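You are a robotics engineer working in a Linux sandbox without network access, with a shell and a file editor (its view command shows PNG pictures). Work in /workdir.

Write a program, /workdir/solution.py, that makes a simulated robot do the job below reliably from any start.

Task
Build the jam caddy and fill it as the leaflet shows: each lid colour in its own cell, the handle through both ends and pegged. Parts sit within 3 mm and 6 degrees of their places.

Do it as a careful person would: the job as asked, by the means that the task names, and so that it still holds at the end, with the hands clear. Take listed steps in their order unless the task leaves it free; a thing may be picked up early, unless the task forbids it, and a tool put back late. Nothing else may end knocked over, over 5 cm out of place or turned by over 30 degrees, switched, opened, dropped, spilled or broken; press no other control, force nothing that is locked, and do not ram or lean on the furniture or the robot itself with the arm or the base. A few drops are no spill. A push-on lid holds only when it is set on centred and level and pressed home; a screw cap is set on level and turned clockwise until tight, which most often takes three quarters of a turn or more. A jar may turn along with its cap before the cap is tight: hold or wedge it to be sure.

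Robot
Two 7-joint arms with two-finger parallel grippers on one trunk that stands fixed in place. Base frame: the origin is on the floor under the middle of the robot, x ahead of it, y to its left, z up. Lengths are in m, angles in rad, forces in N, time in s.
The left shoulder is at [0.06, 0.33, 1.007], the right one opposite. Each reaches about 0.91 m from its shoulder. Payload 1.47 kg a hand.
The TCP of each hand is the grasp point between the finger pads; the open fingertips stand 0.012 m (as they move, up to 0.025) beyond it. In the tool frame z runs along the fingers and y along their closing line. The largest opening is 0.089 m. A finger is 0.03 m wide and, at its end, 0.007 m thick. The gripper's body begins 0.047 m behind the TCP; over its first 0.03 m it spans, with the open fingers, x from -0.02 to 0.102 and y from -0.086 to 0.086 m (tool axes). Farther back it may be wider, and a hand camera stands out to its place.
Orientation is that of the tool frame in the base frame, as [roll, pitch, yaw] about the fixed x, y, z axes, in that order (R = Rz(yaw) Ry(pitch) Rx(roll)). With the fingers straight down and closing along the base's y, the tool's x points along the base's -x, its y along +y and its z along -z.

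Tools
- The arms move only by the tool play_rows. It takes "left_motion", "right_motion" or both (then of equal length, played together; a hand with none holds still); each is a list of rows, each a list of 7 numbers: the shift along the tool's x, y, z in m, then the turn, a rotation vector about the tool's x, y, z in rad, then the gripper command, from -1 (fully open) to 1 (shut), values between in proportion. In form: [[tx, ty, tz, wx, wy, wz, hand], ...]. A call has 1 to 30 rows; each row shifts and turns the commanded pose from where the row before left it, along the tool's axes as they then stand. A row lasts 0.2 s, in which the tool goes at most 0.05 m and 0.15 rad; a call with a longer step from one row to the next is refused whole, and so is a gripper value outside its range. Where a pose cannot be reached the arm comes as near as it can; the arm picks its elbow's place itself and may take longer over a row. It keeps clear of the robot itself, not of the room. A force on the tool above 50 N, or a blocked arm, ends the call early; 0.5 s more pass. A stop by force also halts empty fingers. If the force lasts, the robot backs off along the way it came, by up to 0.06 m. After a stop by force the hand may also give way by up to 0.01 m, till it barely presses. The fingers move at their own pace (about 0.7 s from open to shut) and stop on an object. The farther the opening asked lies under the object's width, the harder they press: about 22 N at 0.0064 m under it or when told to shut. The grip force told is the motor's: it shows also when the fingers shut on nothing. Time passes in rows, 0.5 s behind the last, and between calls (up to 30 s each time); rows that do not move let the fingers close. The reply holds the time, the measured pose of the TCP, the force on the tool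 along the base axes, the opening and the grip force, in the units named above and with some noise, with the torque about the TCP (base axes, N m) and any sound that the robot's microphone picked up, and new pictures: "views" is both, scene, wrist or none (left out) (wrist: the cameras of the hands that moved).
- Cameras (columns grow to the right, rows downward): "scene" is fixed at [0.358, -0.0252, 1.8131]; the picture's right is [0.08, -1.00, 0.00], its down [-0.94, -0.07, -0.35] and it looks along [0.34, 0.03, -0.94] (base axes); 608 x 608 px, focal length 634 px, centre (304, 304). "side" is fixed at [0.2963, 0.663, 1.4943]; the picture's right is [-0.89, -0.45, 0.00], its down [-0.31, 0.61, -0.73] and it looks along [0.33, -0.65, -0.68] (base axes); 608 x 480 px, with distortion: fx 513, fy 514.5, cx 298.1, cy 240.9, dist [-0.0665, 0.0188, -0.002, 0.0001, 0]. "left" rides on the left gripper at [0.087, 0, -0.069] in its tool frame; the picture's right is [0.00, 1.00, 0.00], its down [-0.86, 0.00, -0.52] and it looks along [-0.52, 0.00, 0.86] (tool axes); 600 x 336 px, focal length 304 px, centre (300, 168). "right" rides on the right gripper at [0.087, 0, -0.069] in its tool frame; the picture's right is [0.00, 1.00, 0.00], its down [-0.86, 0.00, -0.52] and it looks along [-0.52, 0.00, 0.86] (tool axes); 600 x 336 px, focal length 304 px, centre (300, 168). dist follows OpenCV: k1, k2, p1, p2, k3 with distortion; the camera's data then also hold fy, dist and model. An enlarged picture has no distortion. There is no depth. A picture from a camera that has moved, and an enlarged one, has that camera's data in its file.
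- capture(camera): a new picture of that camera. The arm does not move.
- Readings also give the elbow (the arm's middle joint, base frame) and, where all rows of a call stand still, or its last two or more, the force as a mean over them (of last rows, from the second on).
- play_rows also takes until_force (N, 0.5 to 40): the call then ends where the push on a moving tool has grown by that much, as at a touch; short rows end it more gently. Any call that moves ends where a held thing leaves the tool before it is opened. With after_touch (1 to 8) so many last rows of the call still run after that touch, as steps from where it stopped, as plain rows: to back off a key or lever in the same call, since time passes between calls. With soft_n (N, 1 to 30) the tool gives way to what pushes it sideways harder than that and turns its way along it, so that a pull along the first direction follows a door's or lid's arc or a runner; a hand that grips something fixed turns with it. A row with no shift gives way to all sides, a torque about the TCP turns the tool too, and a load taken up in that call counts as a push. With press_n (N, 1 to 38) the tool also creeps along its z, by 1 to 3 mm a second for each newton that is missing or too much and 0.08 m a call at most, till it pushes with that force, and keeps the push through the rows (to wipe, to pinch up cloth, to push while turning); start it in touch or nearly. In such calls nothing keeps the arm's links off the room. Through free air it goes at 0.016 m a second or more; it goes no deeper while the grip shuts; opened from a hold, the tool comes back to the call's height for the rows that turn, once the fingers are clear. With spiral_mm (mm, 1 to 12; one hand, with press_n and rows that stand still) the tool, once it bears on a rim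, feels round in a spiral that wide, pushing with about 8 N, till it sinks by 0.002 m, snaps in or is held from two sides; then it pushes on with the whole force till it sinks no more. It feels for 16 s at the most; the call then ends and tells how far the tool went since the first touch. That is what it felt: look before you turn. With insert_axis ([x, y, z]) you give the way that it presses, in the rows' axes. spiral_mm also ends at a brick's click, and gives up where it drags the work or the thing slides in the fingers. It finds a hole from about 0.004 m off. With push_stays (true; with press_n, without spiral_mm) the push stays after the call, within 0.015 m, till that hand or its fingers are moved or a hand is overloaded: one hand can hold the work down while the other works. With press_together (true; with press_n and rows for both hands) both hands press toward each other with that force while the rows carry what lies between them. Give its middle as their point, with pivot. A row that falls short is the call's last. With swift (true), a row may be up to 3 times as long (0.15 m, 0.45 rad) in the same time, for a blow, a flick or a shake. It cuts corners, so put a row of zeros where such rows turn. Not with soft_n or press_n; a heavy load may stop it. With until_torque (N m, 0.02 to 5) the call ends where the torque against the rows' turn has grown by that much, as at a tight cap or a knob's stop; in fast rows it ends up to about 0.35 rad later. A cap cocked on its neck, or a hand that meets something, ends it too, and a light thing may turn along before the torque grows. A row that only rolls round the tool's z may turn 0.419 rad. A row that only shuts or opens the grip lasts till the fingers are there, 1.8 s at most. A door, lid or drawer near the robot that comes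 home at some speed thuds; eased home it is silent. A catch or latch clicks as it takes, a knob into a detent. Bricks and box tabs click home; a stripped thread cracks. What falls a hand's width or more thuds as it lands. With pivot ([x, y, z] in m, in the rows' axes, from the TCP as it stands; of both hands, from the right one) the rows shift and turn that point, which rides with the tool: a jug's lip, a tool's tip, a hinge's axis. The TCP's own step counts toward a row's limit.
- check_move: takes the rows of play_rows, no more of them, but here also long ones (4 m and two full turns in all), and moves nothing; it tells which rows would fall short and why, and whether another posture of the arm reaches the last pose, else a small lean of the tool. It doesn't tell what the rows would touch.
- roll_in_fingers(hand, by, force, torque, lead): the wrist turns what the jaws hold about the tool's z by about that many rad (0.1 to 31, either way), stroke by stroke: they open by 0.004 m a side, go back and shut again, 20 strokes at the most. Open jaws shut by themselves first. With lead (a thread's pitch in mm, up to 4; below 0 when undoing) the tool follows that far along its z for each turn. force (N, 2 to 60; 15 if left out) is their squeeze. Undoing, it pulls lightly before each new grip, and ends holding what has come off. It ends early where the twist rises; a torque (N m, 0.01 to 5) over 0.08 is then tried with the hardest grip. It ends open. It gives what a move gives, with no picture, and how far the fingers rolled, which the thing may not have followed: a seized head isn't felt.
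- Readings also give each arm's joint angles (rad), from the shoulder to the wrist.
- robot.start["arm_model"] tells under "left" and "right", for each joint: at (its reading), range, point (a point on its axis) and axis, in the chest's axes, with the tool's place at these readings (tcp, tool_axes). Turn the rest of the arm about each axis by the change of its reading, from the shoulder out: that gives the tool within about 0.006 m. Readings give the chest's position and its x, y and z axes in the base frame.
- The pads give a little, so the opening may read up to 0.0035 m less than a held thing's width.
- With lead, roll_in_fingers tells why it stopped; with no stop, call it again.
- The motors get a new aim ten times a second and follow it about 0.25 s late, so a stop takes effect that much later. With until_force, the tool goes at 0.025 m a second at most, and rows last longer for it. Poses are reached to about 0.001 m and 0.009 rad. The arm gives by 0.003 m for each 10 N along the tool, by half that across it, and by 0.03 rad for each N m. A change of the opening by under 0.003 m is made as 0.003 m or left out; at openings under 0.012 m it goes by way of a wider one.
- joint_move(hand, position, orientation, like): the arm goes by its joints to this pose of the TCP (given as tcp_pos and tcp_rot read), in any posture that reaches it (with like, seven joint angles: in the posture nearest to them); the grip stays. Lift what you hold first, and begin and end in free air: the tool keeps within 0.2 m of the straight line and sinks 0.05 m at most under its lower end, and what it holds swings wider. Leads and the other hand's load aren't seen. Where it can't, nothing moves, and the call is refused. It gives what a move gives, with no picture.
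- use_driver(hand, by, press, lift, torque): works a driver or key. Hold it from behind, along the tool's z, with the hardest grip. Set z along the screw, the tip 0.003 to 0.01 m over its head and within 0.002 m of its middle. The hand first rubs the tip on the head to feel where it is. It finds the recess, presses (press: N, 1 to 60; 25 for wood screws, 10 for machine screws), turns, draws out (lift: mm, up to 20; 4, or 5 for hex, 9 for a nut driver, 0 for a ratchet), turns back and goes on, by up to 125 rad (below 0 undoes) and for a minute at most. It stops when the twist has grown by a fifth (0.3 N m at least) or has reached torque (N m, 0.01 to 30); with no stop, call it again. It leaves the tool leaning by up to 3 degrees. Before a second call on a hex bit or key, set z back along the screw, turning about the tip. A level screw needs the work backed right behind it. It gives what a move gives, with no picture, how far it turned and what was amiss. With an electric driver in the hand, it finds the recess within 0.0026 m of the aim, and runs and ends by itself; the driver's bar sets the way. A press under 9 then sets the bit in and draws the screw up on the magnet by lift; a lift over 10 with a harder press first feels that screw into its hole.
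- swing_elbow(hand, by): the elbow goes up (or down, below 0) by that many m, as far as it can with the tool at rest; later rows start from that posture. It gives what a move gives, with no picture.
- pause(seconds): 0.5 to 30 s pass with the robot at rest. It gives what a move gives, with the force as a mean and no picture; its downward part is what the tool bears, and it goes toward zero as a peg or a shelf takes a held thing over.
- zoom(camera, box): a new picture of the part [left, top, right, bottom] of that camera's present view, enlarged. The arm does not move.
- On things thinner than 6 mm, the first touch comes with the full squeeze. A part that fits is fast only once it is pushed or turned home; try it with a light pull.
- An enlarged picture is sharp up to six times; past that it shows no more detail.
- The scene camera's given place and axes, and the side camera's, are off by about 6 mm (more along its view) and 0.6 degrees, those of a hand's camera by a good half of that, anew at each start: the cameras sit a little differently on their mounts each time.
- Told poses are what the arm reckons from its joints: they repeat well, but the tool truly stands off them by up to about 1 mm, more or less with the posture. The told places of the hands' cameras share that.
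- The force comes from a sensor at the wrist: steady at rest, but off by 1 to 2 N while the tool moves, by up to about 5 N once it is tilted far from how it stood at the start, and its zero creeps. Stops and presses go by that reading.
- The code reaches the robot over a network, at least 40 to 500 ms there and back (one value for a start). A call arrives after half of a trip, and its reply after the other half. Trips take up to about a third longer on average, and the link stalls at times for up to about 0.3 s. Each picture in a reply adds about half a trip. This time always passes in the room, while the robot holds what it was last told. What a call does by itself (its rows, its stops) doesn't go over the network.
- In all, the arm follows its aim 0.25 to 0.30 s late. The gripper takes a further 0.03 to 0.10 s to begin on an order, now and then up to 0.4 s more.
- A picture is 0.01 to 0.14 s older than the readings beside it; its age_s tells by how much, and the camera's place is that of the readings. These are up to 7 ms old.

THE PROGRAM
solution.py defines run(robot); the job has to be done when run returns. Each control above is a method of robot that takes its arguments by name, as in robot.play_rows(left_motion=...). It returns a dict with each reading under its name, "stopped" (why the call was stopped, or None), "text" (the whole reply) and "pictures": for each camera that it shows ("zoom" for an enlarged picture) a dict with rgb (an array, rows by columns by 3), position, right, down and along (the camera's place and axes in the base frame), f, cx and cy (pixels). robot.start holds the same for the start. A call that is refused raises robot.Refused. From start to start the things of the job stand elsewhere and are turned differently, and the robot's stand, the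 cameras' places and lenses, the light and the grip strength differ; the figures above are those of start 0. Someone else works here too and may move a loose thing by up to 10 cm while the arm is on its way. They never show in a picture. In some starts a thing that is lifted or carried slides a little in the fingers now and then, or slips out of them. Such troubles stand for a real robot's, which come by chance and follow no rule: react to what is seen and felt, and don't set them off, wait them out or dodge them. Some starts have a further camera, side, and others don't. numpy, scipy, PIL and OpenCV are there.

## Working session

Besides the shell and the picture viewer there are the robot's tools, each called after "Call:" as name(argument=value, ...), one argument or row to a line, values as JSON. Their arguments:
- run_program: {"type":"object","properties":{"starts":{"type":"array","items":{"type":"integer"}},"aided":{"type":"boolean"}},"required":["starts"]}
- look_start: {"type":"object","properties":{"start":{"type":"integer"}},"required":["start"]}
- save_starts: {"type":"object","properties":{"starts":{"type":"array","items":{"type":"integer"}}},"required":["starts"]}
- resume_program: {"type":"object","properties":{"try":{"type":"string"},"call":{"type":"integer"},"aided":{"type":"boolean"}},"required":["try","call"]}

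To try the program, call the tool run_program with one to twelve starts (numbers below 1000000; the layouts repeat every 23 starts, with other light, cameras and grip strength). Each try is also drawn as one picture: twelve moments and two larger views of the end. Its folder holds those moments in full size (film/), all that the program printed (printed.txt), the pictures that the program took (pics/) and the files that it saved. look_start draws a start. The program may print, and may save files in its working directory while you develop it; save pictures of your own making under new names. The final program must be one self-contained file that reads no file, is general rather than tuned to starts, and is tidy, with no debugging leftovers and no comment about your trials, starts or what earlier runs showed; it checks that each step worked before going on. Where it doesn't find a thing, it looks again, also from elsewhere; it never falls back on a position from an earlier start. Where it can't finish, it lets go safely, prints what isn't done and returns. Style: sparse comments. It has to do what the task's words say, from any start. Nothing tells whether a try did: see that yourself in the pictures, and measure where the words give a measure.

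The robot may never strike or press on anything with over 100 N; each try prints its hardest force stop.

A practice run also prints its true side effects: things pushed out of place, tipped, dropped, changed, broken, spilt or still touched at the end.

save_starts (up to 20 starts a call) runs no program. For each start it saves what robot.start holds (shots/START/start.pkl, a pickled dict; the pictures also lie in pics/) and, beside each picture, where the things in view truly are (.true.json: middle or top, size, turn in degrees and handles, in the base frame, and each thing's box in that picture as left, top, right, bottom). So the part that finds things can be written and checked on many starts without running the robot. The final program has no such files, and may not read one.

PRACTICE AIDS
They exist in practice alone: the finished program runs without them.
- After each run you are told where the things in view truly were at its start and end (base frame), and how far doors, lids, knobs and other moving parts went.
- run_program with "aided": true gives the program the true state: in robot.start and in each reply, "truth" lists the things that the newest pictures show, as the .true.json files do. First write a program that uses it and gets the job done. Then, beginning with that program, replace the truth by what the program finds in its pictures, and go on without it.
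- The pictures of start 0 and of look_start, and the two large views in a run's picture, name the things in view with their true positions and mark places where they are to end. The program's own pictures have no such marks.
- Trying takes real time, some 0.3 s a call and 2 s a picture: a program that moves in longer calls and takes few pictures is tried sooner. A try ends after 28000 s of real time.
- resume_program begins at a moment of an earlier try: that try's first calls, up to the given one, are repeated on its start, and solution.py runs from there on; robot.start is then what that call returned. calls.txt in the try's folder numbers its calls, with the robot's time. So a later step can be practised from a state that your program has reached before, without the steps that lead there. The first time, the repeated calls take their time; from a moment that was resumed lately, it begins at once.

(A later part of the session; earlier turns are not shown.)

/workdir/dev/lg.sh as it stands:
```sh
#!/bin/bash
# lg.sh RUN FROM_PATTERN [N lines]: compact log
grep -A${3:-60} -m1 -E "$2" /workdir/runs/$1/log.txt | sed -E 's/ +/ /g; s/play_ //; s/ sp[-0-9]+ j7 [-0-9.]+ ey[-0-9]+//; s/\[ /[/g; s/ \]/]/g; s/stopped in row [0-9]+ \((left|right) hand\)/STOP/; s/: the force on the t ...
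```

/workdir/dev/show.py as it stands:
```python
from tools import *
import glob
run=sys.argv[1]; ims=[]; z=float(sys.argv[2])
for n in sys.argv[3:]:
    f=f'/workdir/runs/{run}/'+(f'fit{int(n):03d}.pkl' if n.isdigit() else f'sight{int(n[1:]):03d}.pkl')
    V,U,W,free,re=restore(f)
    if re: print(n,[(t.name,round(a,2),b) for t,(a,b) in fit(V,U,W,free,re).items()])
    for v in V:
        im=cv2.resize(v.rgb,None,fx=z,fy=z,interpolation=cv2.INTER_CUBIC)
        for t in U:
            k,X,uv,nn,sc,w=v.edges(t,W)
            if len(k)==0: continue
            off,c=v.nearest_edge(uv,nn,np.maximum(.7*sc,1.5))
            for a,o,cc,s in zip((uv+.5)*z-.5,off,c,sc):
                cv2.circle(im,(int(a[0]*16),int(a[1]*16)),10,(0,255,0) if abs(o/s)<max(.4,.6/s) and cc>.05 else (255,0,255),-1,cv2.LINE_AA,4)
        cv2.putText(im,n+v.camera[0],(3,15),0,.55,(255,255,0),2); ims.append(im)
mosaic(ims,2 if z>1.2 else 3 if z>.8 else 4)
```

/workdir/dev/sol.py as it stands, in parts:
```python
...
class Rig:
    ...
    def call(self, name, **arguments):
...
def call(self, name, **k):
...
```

Call:
run_program(
  starts=[55,56,57,58,59,60,61,62,63,69,70,71],
  aided=true,
)

```text
start 55: the program ran to its end; ended at 957 s after 623 calls; force stops 0; side effects: none; picture: runs/020_start55/film.png
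truly, at the start (base frame, m): caddy frame middle [0.743, -0.07, 0.795], turned -93.0 degrees; side slat middle [0.607, 0.236, 0.748], turned -93.0 degrees; side slat middle [0.662, 0.234, 0.748], turned -93.0 degrees; long divider middle [0.72, 0.231, 0.748], turned -93.0 degrees; short divider middle [0.782, 0.298, 0.748], turned -93.0 degrees; short divider middle [0.776, 0.154, 0.748], turned -93.0 degrees; strawberry jam jar middle [0.67, -0.362, 0.76], turned -118.0 degrees; apricot jam jar middle [0.581, -0.443, 0.76], turned -101.0 degrees; plum jam jar middle [0.674, -0.277, 0.76], turned -84.0 degrees; gooseberry jam jar middle [0.585, -0.358, 0.76], turned -117.0 degrees; blueberry jam jar middle [0.666, -0.447, 0.76], turned -100.0 degrees; lemon jam jar middle [0.589, -0.273, 0.76], turned -83.0 degrees; handle bar middle [0.75, -0.361, 0.749], turned -93.0 degrees; peg middle [0.606, 0.096, 0.752], turned -93.0 degrees; peg middle [0.676, 0.093, 0.752], turned -93.0 degrees; cream work board middle [0.803, -0.073, 0.738], turned -93.0 degrees
truly, at the end (base frame, m): caddy frame middle [0.627, -0.071, 0.795], turned -90.0 degrees; side slat middle [0.686, -0.071, 0.756], turned -90.0 degrees; side slat middle [0.568, -0.072, 0.756], turned -89.0 degrees; long divider middle [0.627, -0.072, 0.756], turned -90.0 degrees; short divider middle [0.627, -0.044, 0.756], turned 0.0 degrees; short divider middle [0.627, -0.099, 0.756], turned 0.0 degrees; strawberry jam jar middle [0.596, -0.015, 0.768], turned -113.0 degrees; apricot jam jar middle [0.596, -0.07, 0.768], turned -67.0 degrees; plum jam jar middle [0.596, -0.125, 0.768], turned -83.0 degrees; gooseberry jam jar middle [0.658, -0.015, 0.768], turned -84.0 degrees; blueberry jam jar middle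 [0.658, -0.07, 0.768], turned 55.0 degrees; lemon jam jar middle [0.658, -0.126, 0.768], turned -79.0 degrees; handle bar middle [0.627, -0.071, 0.838], turned 91.0 degrees; peg middle [0.625, 0.031, 0.844], turned -81.0 degrees; peg middle [0.628, -0.172, 0.844], turned -42.0 degrees; cream work board middle [0.804, -0.073, 0.738], turned -93.0 degrees
Trying again: the blue jar has slipped from the fingers.
Trying again: the fingers do not get hold of the peg.
The caddy is built and filled.

start 56: the program ran to its end; ended at 1140 s after 683 calls; force stops 0; side effects: none; picture: runs/020_start56/film.png
truly, at the start (base frame, m): caddy frame middle [0.731, -0.041, 0.795], turned -88.0 degrees; side slat middle [0.571, 0.254, 0.748], turned -88.0 degrees; side slat middle [0.626, 0.255, 0.748], turned -88.0 degrees; long divider middle [0.684, 0.257, 0.748], turned -88.0 degrees; short divider middle [0.74, 0.329, 0.748], turned -88.0 degrees; short divider middle [0.745, 0.184, 0.748], turned -88.0 degrees; strawberry jam jar middle [0.681, -0.338, 0.76], turned -113.0 degrees; apricot jam jar middle [0.599, -0.426, 0.76], turned -96.0 degrees; plum jam jar middle [0.678, -0.253, 0.76], turned -79.0 degrees; gooseberry jam jar middle [0.596, -0.341, 0.76], turned -112.0 degrees; blueberry jam jar middle [0.684, -0.423, 0.76], turned -95.0 degrees; lemon jam jar middle [0.593, -0.256, 0.76], turned -78.0 degrees; handle bar middle [0.761, -0.33, 0.749], turned -88.0 degrees; peg middle [0.581, 0.114, 0.752], turned -88.0 degrees; peg middle [0.651, 0.116, 0.752], turned -88.0 degrees; cream work board middle [0.791, -0.039, 0.738], turned -88.0 degrees
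truly, at the end (base frame, m): caddy frame middle [0.612, -0.046, 0.795], turned -90.0 degrees; side slat middle [0.671, -0.046, 0.756], turned -90.0 degrees; side slat middle [0.553, -0.047, 0.756], turned -90.0 degrees; long divider middle [0.612, -0.046, 0.756], turned -90.0 degrees; short divider middle [0.612, -0.074, 0.756], turned 0.0 degrees; short divider middle [0.611, -0.019, 0.756], turned 0.0 degrees; strawberry jam jar middle [0.581, 0.01, 0.768], turned -114.0 degrees; apricot jam jar middle [0.582, -0.045, 0.768], turned -69.0 degrees; plum jam jar middle [0.583, -0.103, 0.768], turned 138.0 degrees; gooseberry jam jar middle [0.642, 0.01, 0.768], turned -83.0 degrees; blueberry jam jar middle [0.643, -0.045, 0.768], turned 63.0 degrees; lemon jam jar middle [0.644, -0.101, 0.768], turned -83.0 degrees; handle bar middle [0.612, -0.046, 0.838], turned 90.0 degrees; peg middle [0.612, 0.056, 0.844], turned -43.0 degrees; peg middle [0.612, -0.147, 0.844], turned -15.0 degrees; cream work board middle [0.791, -0.039, 0.738], turned -88.0 degrees
Trying again: the frame does not match its pictures.
Trying again: the purple jar has slipped from the fingers.
The caddy is built and filled.

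start 57: the program ran to its end; ended at 797 s after 564 calls; force stops 0; side effects: none; picture: runs/020_start57/film.png
truly, at the start (base frame, m): caddy frame middle [0.721, -0.025, 0.795], turned -92.0 degrees; side slat middle [0.583, 0.28, 0.748], turned -92.0 degrees; side slat middle [0.638, 0.278, 0.748], turned -92.0 degrees; long divider middle [0.696, 0.276, 0.748], turned -92.0 degrees; short divider middle [0.758, 0.344, 0.748], turned -92.0 degrees; short divider middle [0.752, 0.199, 0.748], turned -92.0 degrees; strawberry jam jar middle [0.65, -0.318, 0.76], turned -117.0 degrees; apricot jam jar middle [0.561, -0.399, 0.76], turned -100.0 degrees; plum jam jar middle [0.653, -0.233, 0.76], turned -83.0 degrees; gooseberry jam jar middle [0.565, -0.314, 0.76], turned -116.0 degrees; blueberry jam jar middle [0.646, -0.403, 0.76], turned -99.0 degrees; lemon jam jar middle [0.568, -0.229, 0.76], turned -82.0 degrees; handle bar middle [0.73, -0.316, 0.749], turned -92.0 degrees; peg middle [0.582, 0.14, 0.752], turned -92.0 degrees; peg middle [0.652, 0.138, 0.752], turned -92.0 degrees
truly, at the end (base frame, m): caddy frame middle [0.612, -0.015, 0.795], turned -90.0 degrees; side slat middle [0.672, -0.014, 0.756], turned -90.0 degrees; side slat middle [0.554, -0.016, 0.756], turned -90.0 degrees; long divider middle [0.613, -0.015, 0.756], turned -90.0 degrees; short divider middle [0.613, 0.012, 0.756], turned -180.0 degrees; short divider middle [0.613, -0.043, 0.756], turned -1.0 degrees; strawberry jam jar middle [0.581, 0.042, 0.768], turned -114.0 degrees; apricot jam jar middle [0.582, -0.015, 0.768], turned -68.0 degrees; plum jam jar middle [0.582, -0.068, 0.768], turned -83.0 degrees; gooseberry jam jar middle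 [0.642, 0.04, 0.768], turned -97.0 degrees; blueberry jam jar middle [0.643, -0.014, 0.768], turned 68.0 degrees; lemon jam jar middle [0.643, -0.07, 0.768], turned -78.0 degrees; handle bar middle [0.612, -0.013, 0.838], turned 91.0 degrees; peg middle [0.605, 0.085, 0.844], turned 140.0 degrees; peg middle [0.613, -0.115, 0.844], turned -9.0 degrees; cream work board middle [0.781, -0.028, 0.738], turned -92.0 degrees
The caddy is built and filled.

start 58: the program ran to its end; ended at 1150 s after 727 calls; force stops 0; side effects: none; picture: runs/020_start58/film.png
truly, at the start (base frame, m): caddy frame middle [0.734, -0.024, 0.795], turned -91.0 degrees; side slat middle [0.591, 0.279, 0.748], turned -91.0 degrees; side slat middle [0.646, 0.278, 0.748], turned -91.0 degrees; long divider middle [0.704, 0.277, 0.748], turned -91.0 degrees; short divider middle [0.764, 0.345, 0.748], turned -91.0 degrees; short divider middle [0.761, 0.2, 0.748], turned -91.0 degrees; strawberry jam jar middle [0.668, -0.318, 0.76], turned -116.0 degrees; apricot jam jar middle [0.581, -0.401, 0.76], turned -99.0 degrees; plum jam jar middle [0.67, -0.233, 0.76], turned -82.0 degrees; gooseberry jam jar middle [0.583, -0.316, 0.76], turned -115.0 degrees; blueberry jam jar middle [0.666, -0.403, 0.76], turned -98.0 degrees; lemon jam jar middle [0.585, -0.231, 0.76], turned -81.0 degrees; handle bar middle [0.748, -0.314, 0.749], turned -91.0 degrees; peg middle [0.593, 0.139, 0.752], turned -91.0 degrees; peg middle [0.663, 0.138, 0.752], turned -91.0 degrees
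truly, at the end (base frame, m): caddy frame middle [0.61, -0.022, 0.795], turned -90.0 degrees; side slat middle [0.669, -0.022, 0.756], turned -90.0 degrees; side slat middle [0.551, -0.023, 0.756], turned -90.0 degrees; long divider middle [0.61, -0.022, 0.756], turned -90.0 degrees; short divider middle [0.611, 0.006, 0.756], turned 180.0 degrees; short divider middle [0.61, -0.05, 0.756], turned 0.0 degrees; strawberry jam jar middle [0.579, 0.035, 0.768], turned -114.0 degrees; apricot jam jar middle [0.58, -0.022, 0.768], turned -67.0 degrees; plum jam jar middle [0.58, -0.079, 0.768], turned -81.0 degrees; gooseberry jam jar middle [0.64, 0.034, 0.768], turned -99.0 degrees; blueberry jam jar middle [0.641, -0.022, 0.768], turned -97.0 degrees; lemon jam jar middle [0.643, -0.077, 0.768], turned -86.0 degrees; handle bar middle [0.61, -0.023, 0.838], turned 90.0 degrees; peg middle [0.61, 0.079, 0.844], turned -92.0 degrees; peg middle [0.61, -0.124, 0.844], turned -11.0 degrees; cream work board middle [0.794, -0.025, 0.738], turned -91.0 degrees
Trying again: the purple jar has slipped from the fingers.
Trying again: the purple jar is not to be seen.
Trying again: the yellow jar has slipped from the fingers.
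Trying again: the blue jar has slipped from the fingers.
The caddy is built and filled.

start 59: the program ran to its end; ended at 767 s after 542 calls; force stops 0; side effects: none; picture: runs/020_start59/film.png
truly, at the start (base frame, m): caddy frame middle [0.741, -0.035, 0.795], turned -89.0 degrees; side slat middle [0.585, 0.262, 0.748], turned -89.0 degrees; side slat middle [0.64, 0.263, 0.748], turned -89.0 degrees; long divider middle [0.698, 0.264, 0.748], turned -89.0 degrees; short divider middle [0.756, 0.335, 0.748], turned -89.0 degrees; short divider middle [0.759, 0.19, 0.748], turned -89.0 degrees; strawberry jam jar middle [0.687, -0.331, 0.76], turned -114.0 degrees; apricot jam jar middle [0.604, -0.418, 0.76], turned -97.0 degrees; plum jam jar middle [0.686, -0.246, 0.76], turned -80.0 degrees; gooseberry jam jar middle [0.602, -0.333, 0.76], turned -113.0 degrees; blueberry jam jar middle [0.689, -0.416, 0.76], turned -96.0 degrees; lemon jam jar middle [0.601, -0.248, 0.76], turned -79.0 degrees; handle bar middle [0.767, -0.325, 0.749], turned -89.0 degrees; peg middle [0.593, 0.122, 0.752], turned -89.0 degrees; peg middle [0.663, 0.123, 0.752], turned -89.0 degrees; scrap tin middle [0.715, 0.71, 0.734], turned -90.0 degrees
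truly, at the end (base frame, m): caddy frame middle [0.621, -0.027, 0.795], turned -89.0 degrees; side slat middle [0.68, -0.026, 0.756], turned -89.0 degrees; side slat middle [0.562, -0.028, 0.756], turned -89.0 degrees; long divider middle [0.621, -0.027, 0.756], turned -89.0 degrees; short divider middle [0.622, -0.055, 0.756], turned 1.0 degrees; short divider middle [0.62, 0.0, 0.756], turned 1.0 degrees; strawberry jam jar middle [0.589, 0.029, 0.768], turned -114.0 degrees; apricot jam jar middle [0.59, -0.027, 0.768], turned -53.0 degrees; plum jam jar middle [0.591, -0.082, 0.768], turned -81.0 degrees; gooseberry jam jar middle [0.651, 0.029, 0.768], turned -83.0 degrees; blueberry jam jar middle [0.651, -0.026, 0.768], turned 55.0 degrees; lemon jam jar middle [0.654, -0.082, 0.768], turned -83.0 degrees; handle bar middle [0.621, -0.028, 0.838], turned 91.0 degrees; peg middle [0.619, 0.073, 0.844], turned -81.0 degrees; peg middle [0.623, -0.13, 0.844], turned -10.0 degrees; cream work board middle [0.801, -0.034, 0.738], turned -89.0 degrees
The caddy is built and filled.

start 60: the program ran to its end; ended at 764 s after 531 calls; force stops 0; side effects: none; picture: runs/020_start60/film.png
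truly, at the start (base frame, m): caddy frame middle [0.738, -0.065, 0.795], turned -87.0 degrees; side slat middle [0.572, 0.227, 0.748], turned -87.0 degrees; side slat middle [0.627, 0.23, 0.748], turned -87.0 degrees; long divider middle [0.685, 0.233, 0.748], turned -87.0 degrees; short divider middle [0.74, 0.306, 0.748], turned -87.0 degrees; short divider middle [0.748, 0.161, 0.748], turned -87.0 degrees; strawberry jam jar middle [0.695, -0.362, 0.76], turned -112.0 degrees; apricot jam jar middle [0.615, -0.452, 0.76], turned -95.0 degrees; plum jam jar middle [0.69, -0.278, 0.76], turned -78.0 degrees; gooseberry jam jar middle [0.61, -0.367, 0.76], turned -111.0 degrees; blueberry jam jar middle [0.699, -0.447, 0.76], turned -94.0 degrees; lemon jam jar middle [0.605, -0.282, 0.76], turned -77.0 degrees; handle bar middle [0.774, -0.353, 0.749], turned -87.0 degrees; peg middle [0.585, 0.087, 0.752], turned -87.0 degrees; peg middle [0.654, 0.091, 0.752], turned -87.0 degrees
truly, at the end (base frame, m): caddy frame middle [0.615, -0.063, 0.795], turned -89.0 degrees; side slat middle [0.675, -0.063, 0.756], turned -89.0 degrees; side slat middle [0.556, -0.064, 0.756], turned -89.0 degrees; long divider middle [0.616, -0.063, 0.756], turned -89.0 degrees; short divider middle [0.616, -0.092, 0.756], turned 1.0 degrees; short divider middle [0.615, -0.035, 0.756], turned 1.0 degrees; strawberry jam jar middle [0.584, -0.009, 0.768], turned -114.0 degrees; apricot jam jar middle [0.585, -0.062, 0.768], turned -66.0 degrees; plum jam jar middle [0.585, -0.118, 0.768], turned -81.0 degrees; gooseberry jam jar middle [0.646, -0.007, 0.768], turned -83.0 degrees; blueberry jam jar middle [0.646, -0.062, 0.768], turned 68.0 degrees; lemon jam jar middle [0.647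, -0.117, 0.768], turned -111.0 degrees; handle bar middle [0.615, -0.062, 0.838], turned 91.0 degrees; peg middle [0.614, 0.04, 0.844], turned -108.0 degrees; peg middle [0.617, -0.164, 0.844], turned -54.0 degrees; cream work board middle [0.798, -0.061, 0.738], turned -87.0 degrees
The caddy is built and filled.

start 61: the program ran to its end; ended at 1402 s after 772 calls; force stops 0; side effects: none; picture: runs/020_start61/film.png
truly, at the start (base frame, m): caddy frame middle [0.734, 0.021, 0.795], turned -91.0 degrees; side slat middle [0.589, 0.323, 0.748], turned -91.0 degrees; side slat middle [0.644, 0.322, 0.748], turned -91.0 degrees; long divider middle [0.702, 0.321, 0.748], turned -91.0 degrees; short divider middle [0.762, 0.39, 0.748], turned -91.0 degrees; short divider middle [0.76, 0.245, 0.748], turned -91.0 degrees; strawberry jam jar middle [0.669, -0.273, 0.76], turned -116.0 degrees; apricot jam jar middle [0.582, -0.357, 0.76], turned -99.0 degrees; plum jam jar middle [0.67, -0.188, 0.76], turned -82.0 degrees; gooseberry jam jar middle [0.584, -0.272, 0.76], turned -115.0 degrees; blueberry jam jar middle [0.667, -0.358, 0.76], turned -98.0 degrees; lemon jam jar middle [0.585, -0.187, 0.76], turned -81.0 degrees; handle bar middle [0.749, -0.27, 0.749], turned -91.0 degrees; peg middle [0.591, 0.183, 0.752], turned -91.0 degrees; peg middle [0.661, 0.182, 0.752], turned -91.0 degrees; cream work board middle [0.794, 0.02, 0.738], turned -91.0 degrees
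truly, at the end (base frame, m): caddy frame middle [0.61, 0.013, 0.795], turned -90.0 degrees; side slat middle [0.669, 0.014, 0.756], turned -90.0 degrees; side slat middle [0.552, 0.013, 0.756], turned -90.0 degrees; long divider middle [0.611, 0.013, 0.756], turned -90.0 degrees; short divider middle [0.611, 0.04, 0.756], turned -180.0 degrees; short divider middle [0.611, -0.015, 0.756], turned 0.0 degrees; strawberry jam jar middle [0.58, 0.068, 0.768], turned -115.0 degrees; apricot jam jar middle [0.58, 0.013, 0.768], turned -67.0 degrees; plum jam jar middle [0.58, -0.043, 0.768], turned -81.0 degrees; gooseberry jam jar middle [0.642, 0.069, 0.768], turned -98.0 degrees; blueberry jam jar middle [0.642, 0.013, 0.768], turned 54.0 degrees; lemon jam jar middle [0.642, -0.041, 0.768], turned -80.0 degrees; handle bar middle [0.61, 0.015, 0.838], turned -90.0 degrees; peg middle [0.609, 0.117, 0.844], turned -47.0 degrees; peg middle [0.611, -0.087, 0.844], turned 40.0 degrees; cream work board middle [0.794, 0.02, 0.738], turned -91.0 degrees
Trying again: the peg does not sit in its place.
Trying again: the fingers do not get hold of the peg.
Trying again: the fingers do not get hold of the peg.
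Trying again: the peg is not to be found.
Trying again: the peg is not to be found.
Not done, because the peg is not to be seen. Still to be set in: peg.

start 62: the program ran to its end; ended at 790 s after 522 calls; force stops 0; side effects: none; picture: runs/020_start62/film.png
truly, at the start (base frame, m): caddy frame middle [0.726, 0.056, 0.795], turned -89.0 degrees; side slat middle [0.571, 0.353, 0.748], turned -89.0 degrees; side slat middle [0.626, 0.354, 0.748], turned -89.0 degrees; long divider middle [0.684, 0.355, 0.748], turned -89.0 degrees; short divider middle [0.742, 0.426, 0.748], turned -89.0 degrees; short divider middle [0.744, 0.281, 0.748], turned -89.0 degrees; strawberry jam jar middle [0.671, -0.24, 0.76], turned -114.0 degrees; apricot jam jar middle [0.587, -0.327, 0.76], turned -97.0 degrees; plum jam jar middle [0.67, -0.155, 0.76], turned -80.0 degrees; gooseberry jam jar middle [0.586, -0.242, 0.76], turned -113.0 degrees; blueberry jam jar middle [0.672, -0.325, 0.76], turned -96.0 degrees; lemon jam jar middle [0.585, -0.157, 0.76], turned -79.0 degrees; handle bar middle [0.751, -0.234, 0.749], turned -89.0 degrees; peg middle [0.578, 0.213, 0.752], turned -89.0 degrees; peg middle [0.648, 0.214, 0.752], turned -89.0 degrees
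truly, at the end (base frame, m): caddy frame middle [0.601, 0.066, 0.795], turned -90.0 degrees; side slat middle [0.661, 0.066, 0.756], turned -90.0 degrees; side slat middle [0.542, 0.065, 0.756], turned -90.0 degrees; long divider middle [0.602, 0.066, 0.756], turned -90.0 degrees; short divider middle [0.602, 0.039, 0.756], turned -180.0 degrees; short divider middle [0.601, 0.094, 0.756], turned 0.0 degrees; strawberry jam jar middle [0.569, 0.121, 0.768], turned -115.0 degrees; apricot jam jar middle [0.571, 0.065, 0.768], turned 10.0 degrees; plum jam jar middle [0.571, 0.011, 0.768], turned -80.0 degrees; gooseberry jam jar middle [0.632, 0.121, 0.768], turned -97.0 degrees; blueberry jam jar middle [0.633, 0.067, 0.768], turned 56.0 degrees; lemon jam jar middle [0.633, 0.012, 0.768], turned -78.0 degrees; handle bar middle [0.601, 0.064, 0.838], turned -90.0 degrees; peg middle [0.601, 0.166, 0.844], turned -45.0 degrees; peg middle [0.601, -0.037, 0.844], turned 11.0 degrees; cream work board middle [0.786, 0.057, 0.738], turned -89.0 degrees
The caddy is built and filled.

start 63: the program ran to its end; ended at 950 s after 561 calls; force stops 0; side effects: none; picture: runs/020_start63/film.png
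truly, at the start (base frame, m): caddy frame middle [0.713, -0.066, 0.795], turned -91.0 degrees; side slat middle [0.567, 0.237, 0.748], turned -91.0 degrees; side slat middle [0.622, 0.236, 0.748], turned -91.0 degrees; long divider middle [0.68, 0.235, 0.748], turned -91.0 degrees; short divider middle [0.74, 0.304, 0.748], turned -91.0 degrees; short divider middle [0.738, 0.159, 0.748], turned -91.0 degrees; strawberry jam jar middle [0.648, -0.36, 0.76], turned -116.0 degrees; apricot jam jar middle [0.562, -0.443, 0.76], turned -99.0 degrees; plum jam jar middle [0.649, -0.275, 0.76], turned -82.0 degrees; gooseberry jam jar middle [0.563, -0.358, 0.76], turned -115.0 degrees; blueberry jam jar middle [0.647, -0.445, 0.76], turned -98.0 degrees; lemon jam jar middle [0.564, -0.273, 0.76], turned -81.0 degrees; handle bar middle [0.728, -0.356, 0.749], turned -91.0 degrees; peg middle [0.57, 0.097, 0.752], turned -91.0 degrees; peg middle [0.64, 0.095, 0.752], turned -91.0 degrees
truly, at the end (base frame, m): caddy frame middle [0.591, -0.066, 0.795], turned -90.0 degrees; side slat middle [0.65, -0.065, 0.756], turned -90.0 degrees; side slat middle [0.532, -0.066, 0.756], turned -90.0 degrees; long divider middle [0.591, -0.066, 0.756], turned -90.0 degrees; short divider middle [0.591, -0.039, 0.756], turned 0.0 degrees; short divider middle [0.591, -0.095, 0.756], turned 0.0 degrees; strawberry jam jar middle [0.56, -0.01, 0.768], turned -114.0 degrees; apricot jam jar middle [0.56, -0.066, 0.768], turned -68.0 degrees; plum jam jar middle [0.561, -0.12, 0.768], turned -83.0 degrees; gooseberry jam jar middle [0.622, -0.01, 0.768], turned -84.0 degrees; blueberry jam jar middle [0.621, -0.066, 0.768], turned -38.0 degrees; lemon jam jar middle [0.622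, -0.122, 0.768], turned -110.0 degrees; handle bar middle [0.59, -0.067, 0.838], turned 90.0 degrees; peg middle [0.59, 0.034, 0.844], turned -79.0 degrees; peg middle [0.591, -0.169, 0.844], turned -9.0 degrees; cream work board middle [0.773, -0.067, 0.738], turned -91.0 degrees
The caddy is built and filled.

start 69: the program ran to its end; ended at 881 s after 649 calls; force stops 0; side effects: none; picture: runs/020_start69/film.png
truly, at the start (base frame, m): caddy frame middle [0.746, 0.0, 0.795], turned -91.0 degrees; side slat middle [0.599, 0.302, 0.748], turned -91.0 degrees; side slat middle [0.654, 0.301, 0.748], turned -91.0 degrees; long divider middle [0.712, 0.301, 0.748], turned -91.0 degrees; short divider middle [0.772, 0.37, 0.748], turned -91.0 degrees; short divider middle [0.771, 0.225, 0.748], turned -91.0 degrees; strawberry jam jar middle [0.683, -0.294, 0.76], turned -116.0 degrees; apricot jam jar middle [0.597, -0.378, 0.76], turned -99.0 degrees; plum jam jar middle [0.684, -0.209, 0.76], turned -82.0 degrees; gooseberry jam jar middle [0.598, -0.293, 0.76], turned -115.0 degrees; blueberry jam jar middle [0.682, -0.379, 0.76], turned -98.0 degrees; lemon jam jar middle [0.599, -0.208, 0.76], turned -81.0 degrees; handle bar middle [0.763, -0.29, 0.749], turned -91.0 degrees; peg middle [0.603, 0.162, 0.752], turned -91.0 degrees; peg middle [0.673, 0.161, 0.752], turned -91.0 degrees
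truly, at the end (base frame, m): caddy frame middle [0.627, 0.001, 0.795], turned -90.0 degrees; side slat middle [0.687, 0.002, 0.756], turned -90.0 degrees; side slat middle [0.568, 0.001, 0.756], turned -90.0 degrees; long divider middle [0.628, 0.001, 0.756], turned -90.0 degrees; short divider middle [0.628, 0.029, 0.756], turned -180.0 degrees; short divider middle [0.628, -0.026, 0.756], turned 0.0 degrees; strawberry jam jar middle [0.597, 0.056, 0.768], turned -117.0 degrees; apricot jam jar middle [0.598, 0.001, 0.768], turned -69.0 degrees; plum jam jar middle [0.596, -0.054, 0.768], turned -81.0 degrees; gooseberry jam jar middle [0.659, 0.056, 0.768], turned -101.0 degrees; blueberry jam jar middle [0.659, 0.001, 0.768], turned -97.0 degrees; lemon jam jar middle [0.66, -0.054, 0.768], turned -79.0 degrees; handle bar middle [0.627, 0.007, 0.838], turned -90.0 degrees; peg middle [0.627, 0.108, 0.844], turned -89.0 degrees; peg middle [0.628, -0.097, 0.856], turned -12.0 degrees; cream work board middle [0.806, 0.0, 0.738], turned -91.0 degrees
The caddy is built and filled.

start 70: the program ran to its end; ended at 805 s after 535 calls; force stops 0; side effects: none; picture: runs/020_start70/film.png
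truly, at the start (base frame, m): caddy frame middle [0.743, 0.02, 0.795], turned -87.0 degrees; side slat middle [0.576, 0.311, 0.748], turned -87.0 degrees; side slat middle [0.631, 0.314, 0.748], turned -87.0 degrees; long divider middle [0.689, 0.317, 0.748], turned -87.0 degrees; short divider middle [0.744, 0.39, 0.748], turned -87.0 degrees; short divider middle [0.752, 0.245, 0.748], turned -87.0 degrees; strawberry jam jar middle [0.7, -0.278, 0.76], turned -112.0 degrees; apricot jam jar middle [0.62, -0.368, 0.76], turned -95.0 degrees; plum jam jar middle [0.695, -0.193, 0.76], turned -78.0 degrees; gooseberry jam jar middle [0.615, -0.283, 0.76], turned -111.0 degrees; blueberry jam jar middle [0.705, -0.363, 0.76], turned -94.0 degrees; lemon jam jar middle [0.61, -0.198, 0.76], turned -77.0 degrees; handle bar middle [0.779, -0.269, 0.749], turned -87.0 degrees; peg middle [0.589, 0.171, 0.752], turned -87.0 degrees; peg middle [0.659, 0.175, 0.752], turned -87.0 degrees
truly, at the end (base frame, m): caddy frame middle [0.626, 0.011, 0.795], turned -90.0 degrees; side slat middle [0.685, 0.011, 0.756], turned -90.0 degrees; side slat middle [0.567, 0.011, 0.756], turned -90.0 degrees; long divider middle [0.626, 0.011, 0.756], turned -90.0 degrees; short divider middle [0.626, -0.017, 0.756], turned 180.0 degrees; short divider middle [0.627, 0.038, 0.756], turned 0.0 degrees; strawberry jam jar middle [0.596, 0.067, 0.768], turned -113.0 degrees; apricot jam jar middle [0.595, 0.012, 0.768], turned -66.0 degrees; plum jam jar middle [0.595, -0.043, 0.768], turned -81.0 degrees; gooseberry jam jar middle [0.656, 0.066, 0.768], turned -99.0 degrees; blueberry jam jar middle [0.657, 0.011, 0.768], turned 53.0 degrees; lemon jam jar middle [0.657, -0.043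, 0.768], turned -76.0 degrees; handle bar middle [0.626, 0.011, 0.838], turned -90.0 degrees; peg middle [0.625, 0.113, 0.844], turned -80.0 degrees; peg middle [0.627, -0.091, 0.844], turned 20.0 degrees; cream work board middle [0.803, 0.023, 0.738], turned -87.0 degrees
The caddy is built and filled.

start 71: the program ran to its end; ended at 1031 s after 752 calls; force stops 0; side effects: none; picture: runs/020_start71/film.png
truly, at the start (base frame, m): caddy frame middle [0.716, 0.061, 0.795], turned -89.0 degrees; side slat middle [0.559, 0.358, 0.748], turned -89.0 degrees; side slat middle [0.614, 0.359, 0.748], turned -89.0 degrees; long divider middle [0.672, 0.36, 0.748], turned -89.0 degrees; short divider middle [0.73, 0.431, 0.748], turned -89.0 degrees; short divider middle [0.733, 0.286, 0.748], turned -89.0 degrees; strawberry jam jar middle [0.662, -0.235, 0.76], turned -114.0 degrees; apricot jam jar middle [0.579, -0.322, 0.76], turned -97.0 degrees; plum jam jar middle [0.66, -0.15, 0.76], turned -80.0 degrees; gooseberry jam jar middle [0.577, -0.237, 0.76], turned -113.0 degrees; blueberry jam jar middle [0.664, -0.32, 0.76], turned -96.0 degrees; lemon jam jar middle [0.575, -0.152, 0.76], turned -79.0 degrees; handle bar middle [0.742, -0.229, 0.749], turned -89.0 degrees; peg middle [0.567, 0.218, 0.752], turned -89.0 degrees; peg middle [0.637, 0.219, 0.752], turned -89.0 degrees
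truly, at the end (base frame, m): caddy frame middle [0.607, 0.067, 0.795], turned -89.0 degrees; side slat middle [0.666, 0.068, 0.756], turned -89.0 degrees; side slat middle [0.548, 0.066, 0.756], turned -89.0 degrees; long divider middle [0.607, 0.067, 0.756], turned -89.0 degrees; short divider middle [0.608, 0.04, 0.756], turned -179.0 degrees; short divider middle [0.607, 0.094, 0.756], turned 1.0 degrees; strawberry jam jar middle [0.575, 0.122, 0.768], turned -116.0 degrees; apricot jam jar middle [0.577, 0.067, 0.768], turned 9.0 degrees; plum jam jar middle [0.575, 0.012, 0.768], turned -82.0 degrees; gooseberry jam jar middle [0.637, 0.122, 0.768], turned -100.0 degrees; blueberry jam jar middle [0.638, 0.067, 0.768], turned 53.0 degrees; lemon jam jar middle [0.638, 0.011, 0.768], turned -81.0 degrees; handle bar middle [0.607, 0.068, 0.838], turned -89.0 degrees; peg middle [0.605, 0.17, 0.844], turned -79.0 degrees; peg middle [0.581, 0.368, 0.738], turned -167.0 degrees; cream work board middle [0.775, 0.062, 0.738], turned -89.0 degrees
Trying again: the short divider has slipped from the fingers.
Trying again: the peg is not where it should be.
Trying again: the peg has slipped from the fingers.
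Trying again: there is no way to take the peg.
Trying again: there is no way to take the peg.
Trying again: there is no way to take the peg.
Not done, because there is no way to take the peg. Still to be set in: peg.
```

```bash
cd /workdir
for s in 57 69; do echo "== $s"; dev/lg.sh 020_start$s "=> +handle" 400 | grep -v -E "^ #[0-9]+ r |sight|^ ?(choose|seat|line_up|release)" | sed -E 's/frame [0-9.]+\/[0-9.]+ d\[[^]]*\]//; s/(\/[0-9]+)\.[0-9]+/\1/g; s/ nudge.*//' | cut -c1-140 | head -$([ $s = 57 ] && echo 48 || echo 0); done
```

```text
== 57
 => handle (-0.0,-0.0,100.5 h0.21 t0.3) misfit 0.8
set_in peg [call 469, 1417s]
 -> left 14.0 (581.5,150.0,784.7 h88.00 t160.0) held [-10.02 -0. 52.43 -116.4 116.4 -20.53]
 #472 l (572.7,143.4,919.4 h118.14 t165.6) w88.7 F[0.2 0.4 -0.4] 
 #473 l (582.1,149.9,859.6 h87.74 t159.9) w88.7 F[0.4 0.3 0.1] 
 #475 l (581.8,149.8,859.5 h87.74 t159.9) w29.6 F[0.38 0.52 -0.1] 
 #476 l (582.3,148.9,818.9 h87.74 t159.9) w29.6 F[0.3 0.7 -0.1] 
 #478 l (581.7,148.8,784.4 h87.74 t159.9) w29.6 F[0.3 0.7 -0.2] 6 
 #479 l (581.7,148.7,784.6 h87.74 t159.9) w13.9 F[0.41 0.51 -0.11] 
 #480 l (581.9,149.0,810.0 h87.74 t159.9) w13.9 F[0.5 0.7 -0.5] 12 
 #481 l (582.8,148.8,860.2 h87.74 t159.9) w13.9 F[0.5 0.5 0.] 
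 #482 l (610.0,96.0,936.4 h90.15 t160.2) w13.9 F[0.2 0.6 -0.1] 
 settle peg 0.68 0.93 d[-0.07 2.38 1.25 -1.12 -0.21 -0.01]
 fit47  peg 0.82/117 d[-0.11 -2.51 0.53 1.57 -0.35 -0.] handle 0.96/539 d[0.15 -0.2 -0.28 -0.14 0.33 -0.09]
 #486 l (612.7,95.7,923.6 h90.23 t159.5) w13.9 F[0.3 0.4 -0.2] 
 #487 l (612.8,94.9,904.6 h90.21 t159.6) w13.9 F[0.4 0.4 -0.2] 5 
 settle peg 0.80 0.93 d[-0.2 1.05 -0.04 -1.61 -0.25 -0.]
 fit48  peg 0.99/109 d[0.14 -1.73 0.01 0.13 -0.09 -0.] handle 0.97/508 d[-0.04 -0.02 0.01 -0. -0.05 0.04]
 #491 l (612.9,95.1,904.8 h90.77 t161.0) w13.9 F[0.1 0.7 -0.3] 5 
 lined [0.31 0.12 0.85 -0.03 -0.19 0.15]
ease left [call 491, 1499s]
 #492 l (612.8,94.8,905.0 h90.66 t161.0) w13.9 F[0.27 0.51 -0.17] 
 #493 l (612.7,95.1,896.1 h90.66 t161.0) w13.9 F[0.26 0.58 -0.01] 3 
 #494 l (612.5,95.0,894.0 h90.66 t161.0) w13.9 F[0.31 0.54 -0.05] 3 
 eased True
 #495 l (613.1,95.0,886.9 h90.66 t161.0) w13.9 F[0.3 0.6 -0.1] 6 
 #496 l (613.0,95.0,886.8 h90.66 t161.0) w21.6 F[0.44 0.62 0.04] 
 #497 l (613.6,95.2,937.3 h90.81 t160.9) w21.6 F[0.2 0.5 -0.3] 
 #498 l (613.5,95.0,937.1 h90.65 t160.9) w88.7 F[0.35 0.54 -0.15] 
press_home left peg [call 498, 1523s]
 #499 l (613.5,95.0,937.1 h90.65 t160.9) w0.0 F[0.39 0.58 -0.21] 
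 #500 l (611.2,88.9,905.1 h89.69 t174.8) w0.0 F[0.4 0.5 0.] 
 #501 l (611.7,88.9,889.3 h89.70 t174.7) w0.0 F[-0.5 1.4 3.5] 12 
 #502 l (611.9,88.4,937.1 h89.69 t174.8) w0.0 F[0.5 0.4 -0.3] 
 #503 l (611.9,88.4,937.0 h89.69 t174.8) w88.7 F[0.36 0.58 -0.19] 
 settle peg 0.66 0.96 d[0.37 1. -0.79 -0.29 0.34 -0.]
 fit49  peg 0.83/75 d[-1. -1.06 0.43 0.23 0.16 -0.] handle 0.98/484 d[-0.04 0.5 -0.08 0.03 0.17 -0.26]
 => peg (-0.5,102.2,93.9 h-0.10 t1.2) misfit 0.7
set_in peg [call 506, 1543s]
 -> left 14.0 (644.5,152.0,786.7 h118.00 t160.0) held [-5.07 -0. 56.37 -116.4 116.4 -20.53]
 #508 l (645.1,152.1,862.2 h117.42 t159.9) w88.7 F[0.7 0.5 -0.4] 
 #510 l (645.1,151.9,862.6 h117.46 t159.9) w29.6 F[0.49 0.69 -0.11] 
 #511 l (645.5,149.1,821.6 h117.46 t159.9) w29.6 F[0.6 0.8 -0.3] 
 #513 l (645.2,149.5,787.0 h117.46 t159.9) w29.6 F[0.5 0.7 -0.1] 6 
 #514 l (644.9,149.2,787.0 h117.42 t159.9) w13.9 F[0.34 0.42 -0.12] 
 #515 l (645.0,149.5,811.9 h117.46 t159.9) w13.9 F[0.4 0.6 -0.1] 12 
 #516 l (645.0,150.2,861.8 h117.46 t160.0) w13.9 F[0.5 0.9 0.] 
 #517 l (597.2,-121.0,938.9 h-165.13 t160.5) w13.9 F[0.2 0.5 -0.3] 
== 69
```

View /workdir/runs/020_start57/film.png

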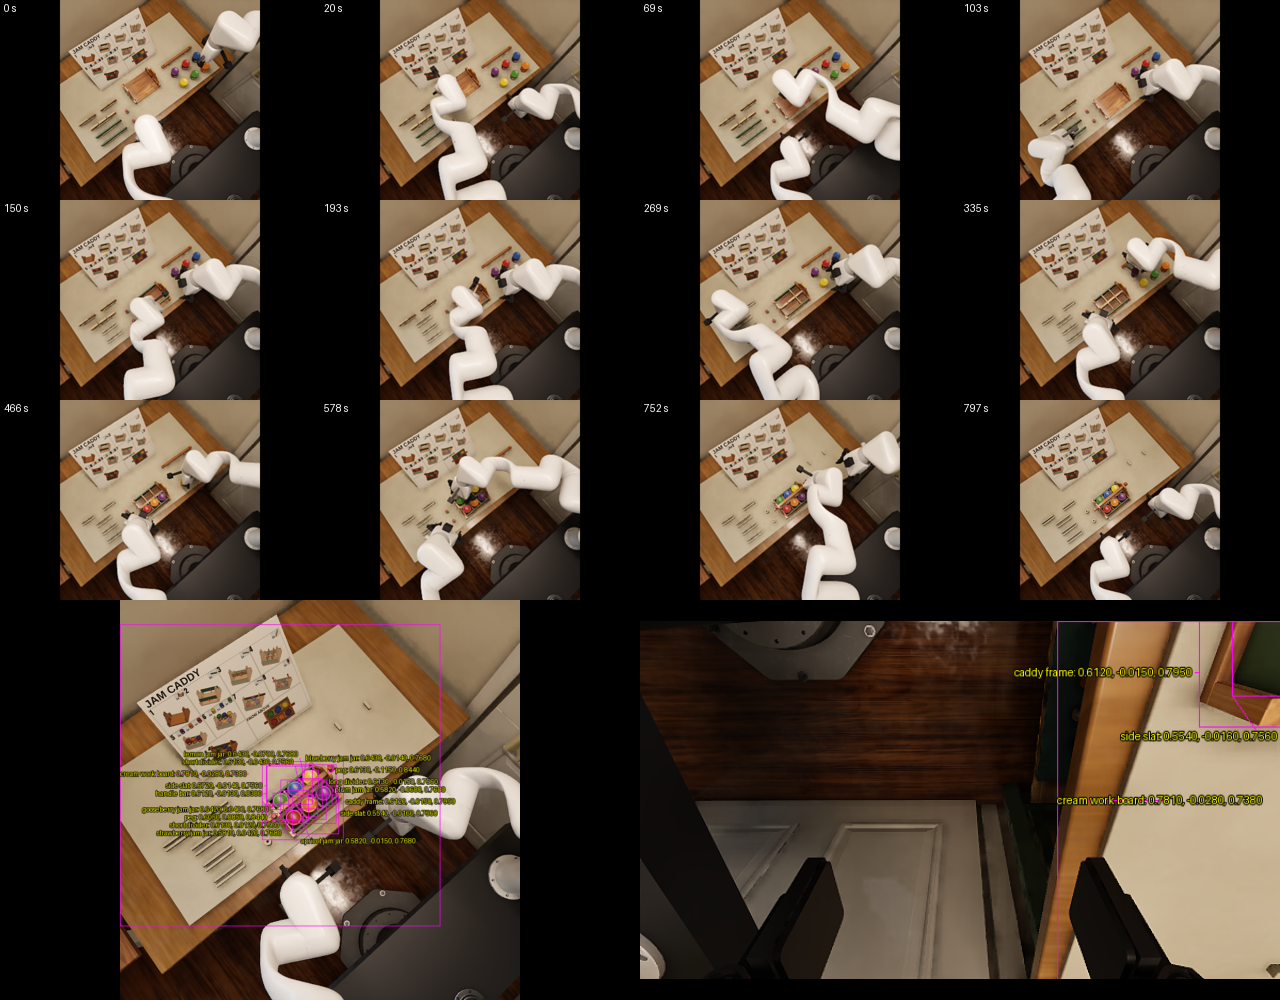

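```bash
cd /workdir && cat > dev/lp.sh <<'E'
#!/bin/bash
# lp.sh RUN PATTERN N : very compact log
/workdir/dev/lg.sh $1 "$2" 900 | grep -v -E "${4:-XXXX}|^ ?(choose|seat|line_up|release|ease )" | sed -E 's/frame [0-9.]+\/[0-9.]+ d\[[^]]*\]//; s/(\/[0-9]+)\.[0-9]+/\1/g; s/ nudge.*//; s/ held.*//; s/ \[call.*//; s/h(-?[0-9]+)\.[0-9]+/h\1/; s/(t[0-9]+)\.[0-9]\)/\1)/; s/(\.[0-9])[0-9]/\1/g' | cut -c1-130 | head -$3
E
chmod +x dev/lp.sh; dev/lp.sh 020_start57 "#517 " 48; cd dev; python3 show.py 020_start57 1.0 49 $(ls ../runs/020_start57/fit*.pkl | tail -1 | sed -E 's/.*fit0*([0-9]+).pkl/\1/') | cut -c1-150
```

```text
 #517 l (597.2,-121.0,938.9 h-165 t160) w13.9 F[0.2 0.5 -0.3] 
 settle peg 0.6 0.9 d[0.1 4.8 4.3 8.4 0.1 0.0]
 fit50  peg 0.7/57 d[-0.0 -1.5 0.7 -1.4 -0.0 0.] handle 0.9/592 d[0.1 0.0 -0.0 -0.2 -0.5 -0.0]
 #521 l (597.5,-120.6,921.6 h-165 t153) w13.9 F[0.3 0.6 -0.2] 
 #522 l (596.9,-120.8,902.8 h-165 t153) w13.9 F[0.4 0.6 -0.5] 5 
 settle peg 0.6 0.9 d[-0.0 0.8 -3.4 -1.2 -0.0 -0.]
 fit51  peg 0.6/64 d[0.0 -1.8 0.5 -2.7 0.0 -0.] handle 0.9/508 d[0.0 -0.2 -0.1 0.0 -0.1 0.0]
 #526 l (598.1,-121.4,904.2 h-165 t156) w13.9 F[0.2 0.6 -0.2] 5 
 #527 l (598.2,-121.2,904.4 h-164 t156) w13.9 F[0.5 0.4 -0.5] 5 
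 lined [-0.0 0.2 -0.5 -0.1 -0.2 0.1]
 #528 l (598.3,-121.2,904.4 h-164 t156) w13.9 F[0.2 0.4 -0.4] 
 #529 l (598.8,-121.7,899.9 h-164 t156) w13.9 F[-0.1 0.6 2.5] 3 
 #530 l (599.0,-121.7,899.9 h-164 t156) w13.9 F[-0.6 0.4 2.6] 
 #531 l (599.4,-121.6,899.8 h-164 t156) w13.9 F[-1.1 0.6 4.6] 3 
 #532 l (597.7,-120.9,899.8 h-164 t156) w13.9 F[1.7 0. 2.3] 
 #533 l (597.5,-120.8,899.7 h-164 t156) w13.9 F[0.7 0.3 4.5] 3 
 #534 l (597.6,-120.7,899.7 h-164 t156) w13.9 F[0.4 -0.1 4.8] 
 #535 l (597.7,-120.7,899.6 h-164 t156) w13.9 F[-0.5 0.3 6.6] 3 
 #536 l (598.2,-121.1,899.6 h-164 t156) w13.9 F[-1.3 1.8 7.3] 
 #537 l (598.5,-121.0,891.7 h-164 t156) w13.9 F[0.3 0.5 -0.3] 3 
 #538 l (599.1,-120.5,894.0 h-164 t156) w13.9 F[0.1 0.3 -0.3] 
 #539 l (599.1,-120.5,896.7 h-164 t156) w13.9 F[0.3 0.4 -0.5] 3 
 #540 l (598.9,-120.6,895.6 h-164 t156) w13.9 F[0.3 0.3 -0.4] 3 
 #541 l (599.0,-120.5,893.7 h-164 t156) w13.9 F[0.3 0.4 -0.4] 3 
 eased True
 #542 l (599.0,-120.9,889.3 h-164 t156) w13.9 F[-0.1 1. 2.1] 6 
 #543 l (599.1,-120.4,888.2 h-164 t157) w21.6 F[0.3 0.5 0.1] 
 #544 l (599.2,-120.1,938.2 h-164 t157) w21.6 F[0.6 0.3 -0.4] 
 #545 l (599.2,-120.2,938.2 h-164 t157) w88.4 F[0.4 0.3 -0.4] 
press_home left peg
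 #546 l (599.2,-120.2,938.2 h-164 t157) w0.0 F[0.4 0.3 -0.4] 
 #547 l (606.7,-119.0,904.9 h-164 t164) w0.0 F[0.4 0.2 -0.5] 
 #548 l (606.8,-118.5,889.3 h-164 t164) w0.0 F[-0.3 1.8 3.8] 12 
 #549 l (606.7,-118.3,935.6 h-164 t164) w0.0 F[0.4 0.6 -0.5] 
 #550 l (606.7,-118.2,935.8 h-164 t164) w88.7 F[0.4 0.5 -0.3] 
 fit52  peg 0.9/78 d[-0.4 0.0 -0.5 0.3 0.2 0.0] handle 0.9/524 d[-0.2 1.3 0.1 0.0 0.2 0.3]
 => peg (0.0,-100.1,94.0 h0 t0) misfit 0.6
finish
clear_hands
 #554 l (606.7,-118.2,935.8 h-164 t164) w88.7 F[0.4 0.5 -0.3] 
 #555 l (606.7,-118.2,935.8 h-164 t164) w88.7 F[0.4 0.5 -0.3] 10 
 #556 l (400.5,151.3,908.5 h89 t179) w88.7 F[0.7 0.4 -0.2] 
 #557 joint l (400.1,150.1,850.2 h89 t179) w88.7 F[0.5 0.3 -0.1] 
 #558 l (400.1,150.1,850.3 h89 t179) w88.7 F[0.5 0.5 -0.1] 
 #559 r (518.1,-267.6,979.4 h65 t155) w88.7 F[-0.3 -0.3 -0.5] 
 #560 r (518.1,-267.6,979.4 h65 t155) w88.7 F[-0.4 -0.3 -0.5] 10 
 #561 r (408.3,-157.2,912.5 h-102 t178) w88.7 F[-0.4 -0.3 -0.3] 
 #562 r (400.4,-149.6,907.9 h-89 t179) w88.7 F[-0.6 -0.4 -0.6] 
 fit1 frame 0.90/1110.5 d[ 0.5  -1.11 -0.47  0.    0.    0.03] peg 0.83/75.0 d[-1.   -1.06  0.43  0.23  0.16 -0.  ] handle 0.98/484.2426406871193 d[-0
49 [('frame', np.float64(0.9), np.float64(1110.5)), ('peg', np.float64(0.83), np.float64(75.0)), ('handle', np.float64(0.98), np.float64(484.242640687
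 fit2 frame 0.80/1264.0 d[ 0.39 -0.83 -0.26 -0.   -0.    0.01] peg 0.97/78.0 d[-0.46  0.02 -0.53  0.3   0.26  0.01] handle 0.95/524.3941125496954 d[-0
52 [('frame', np.float64(0.8), np.float64(1264.0)), ('peg', np.float64(0.97), np.float64(78.0)), ('handle', np.float64(0.95), np.float64(524.394112549
```

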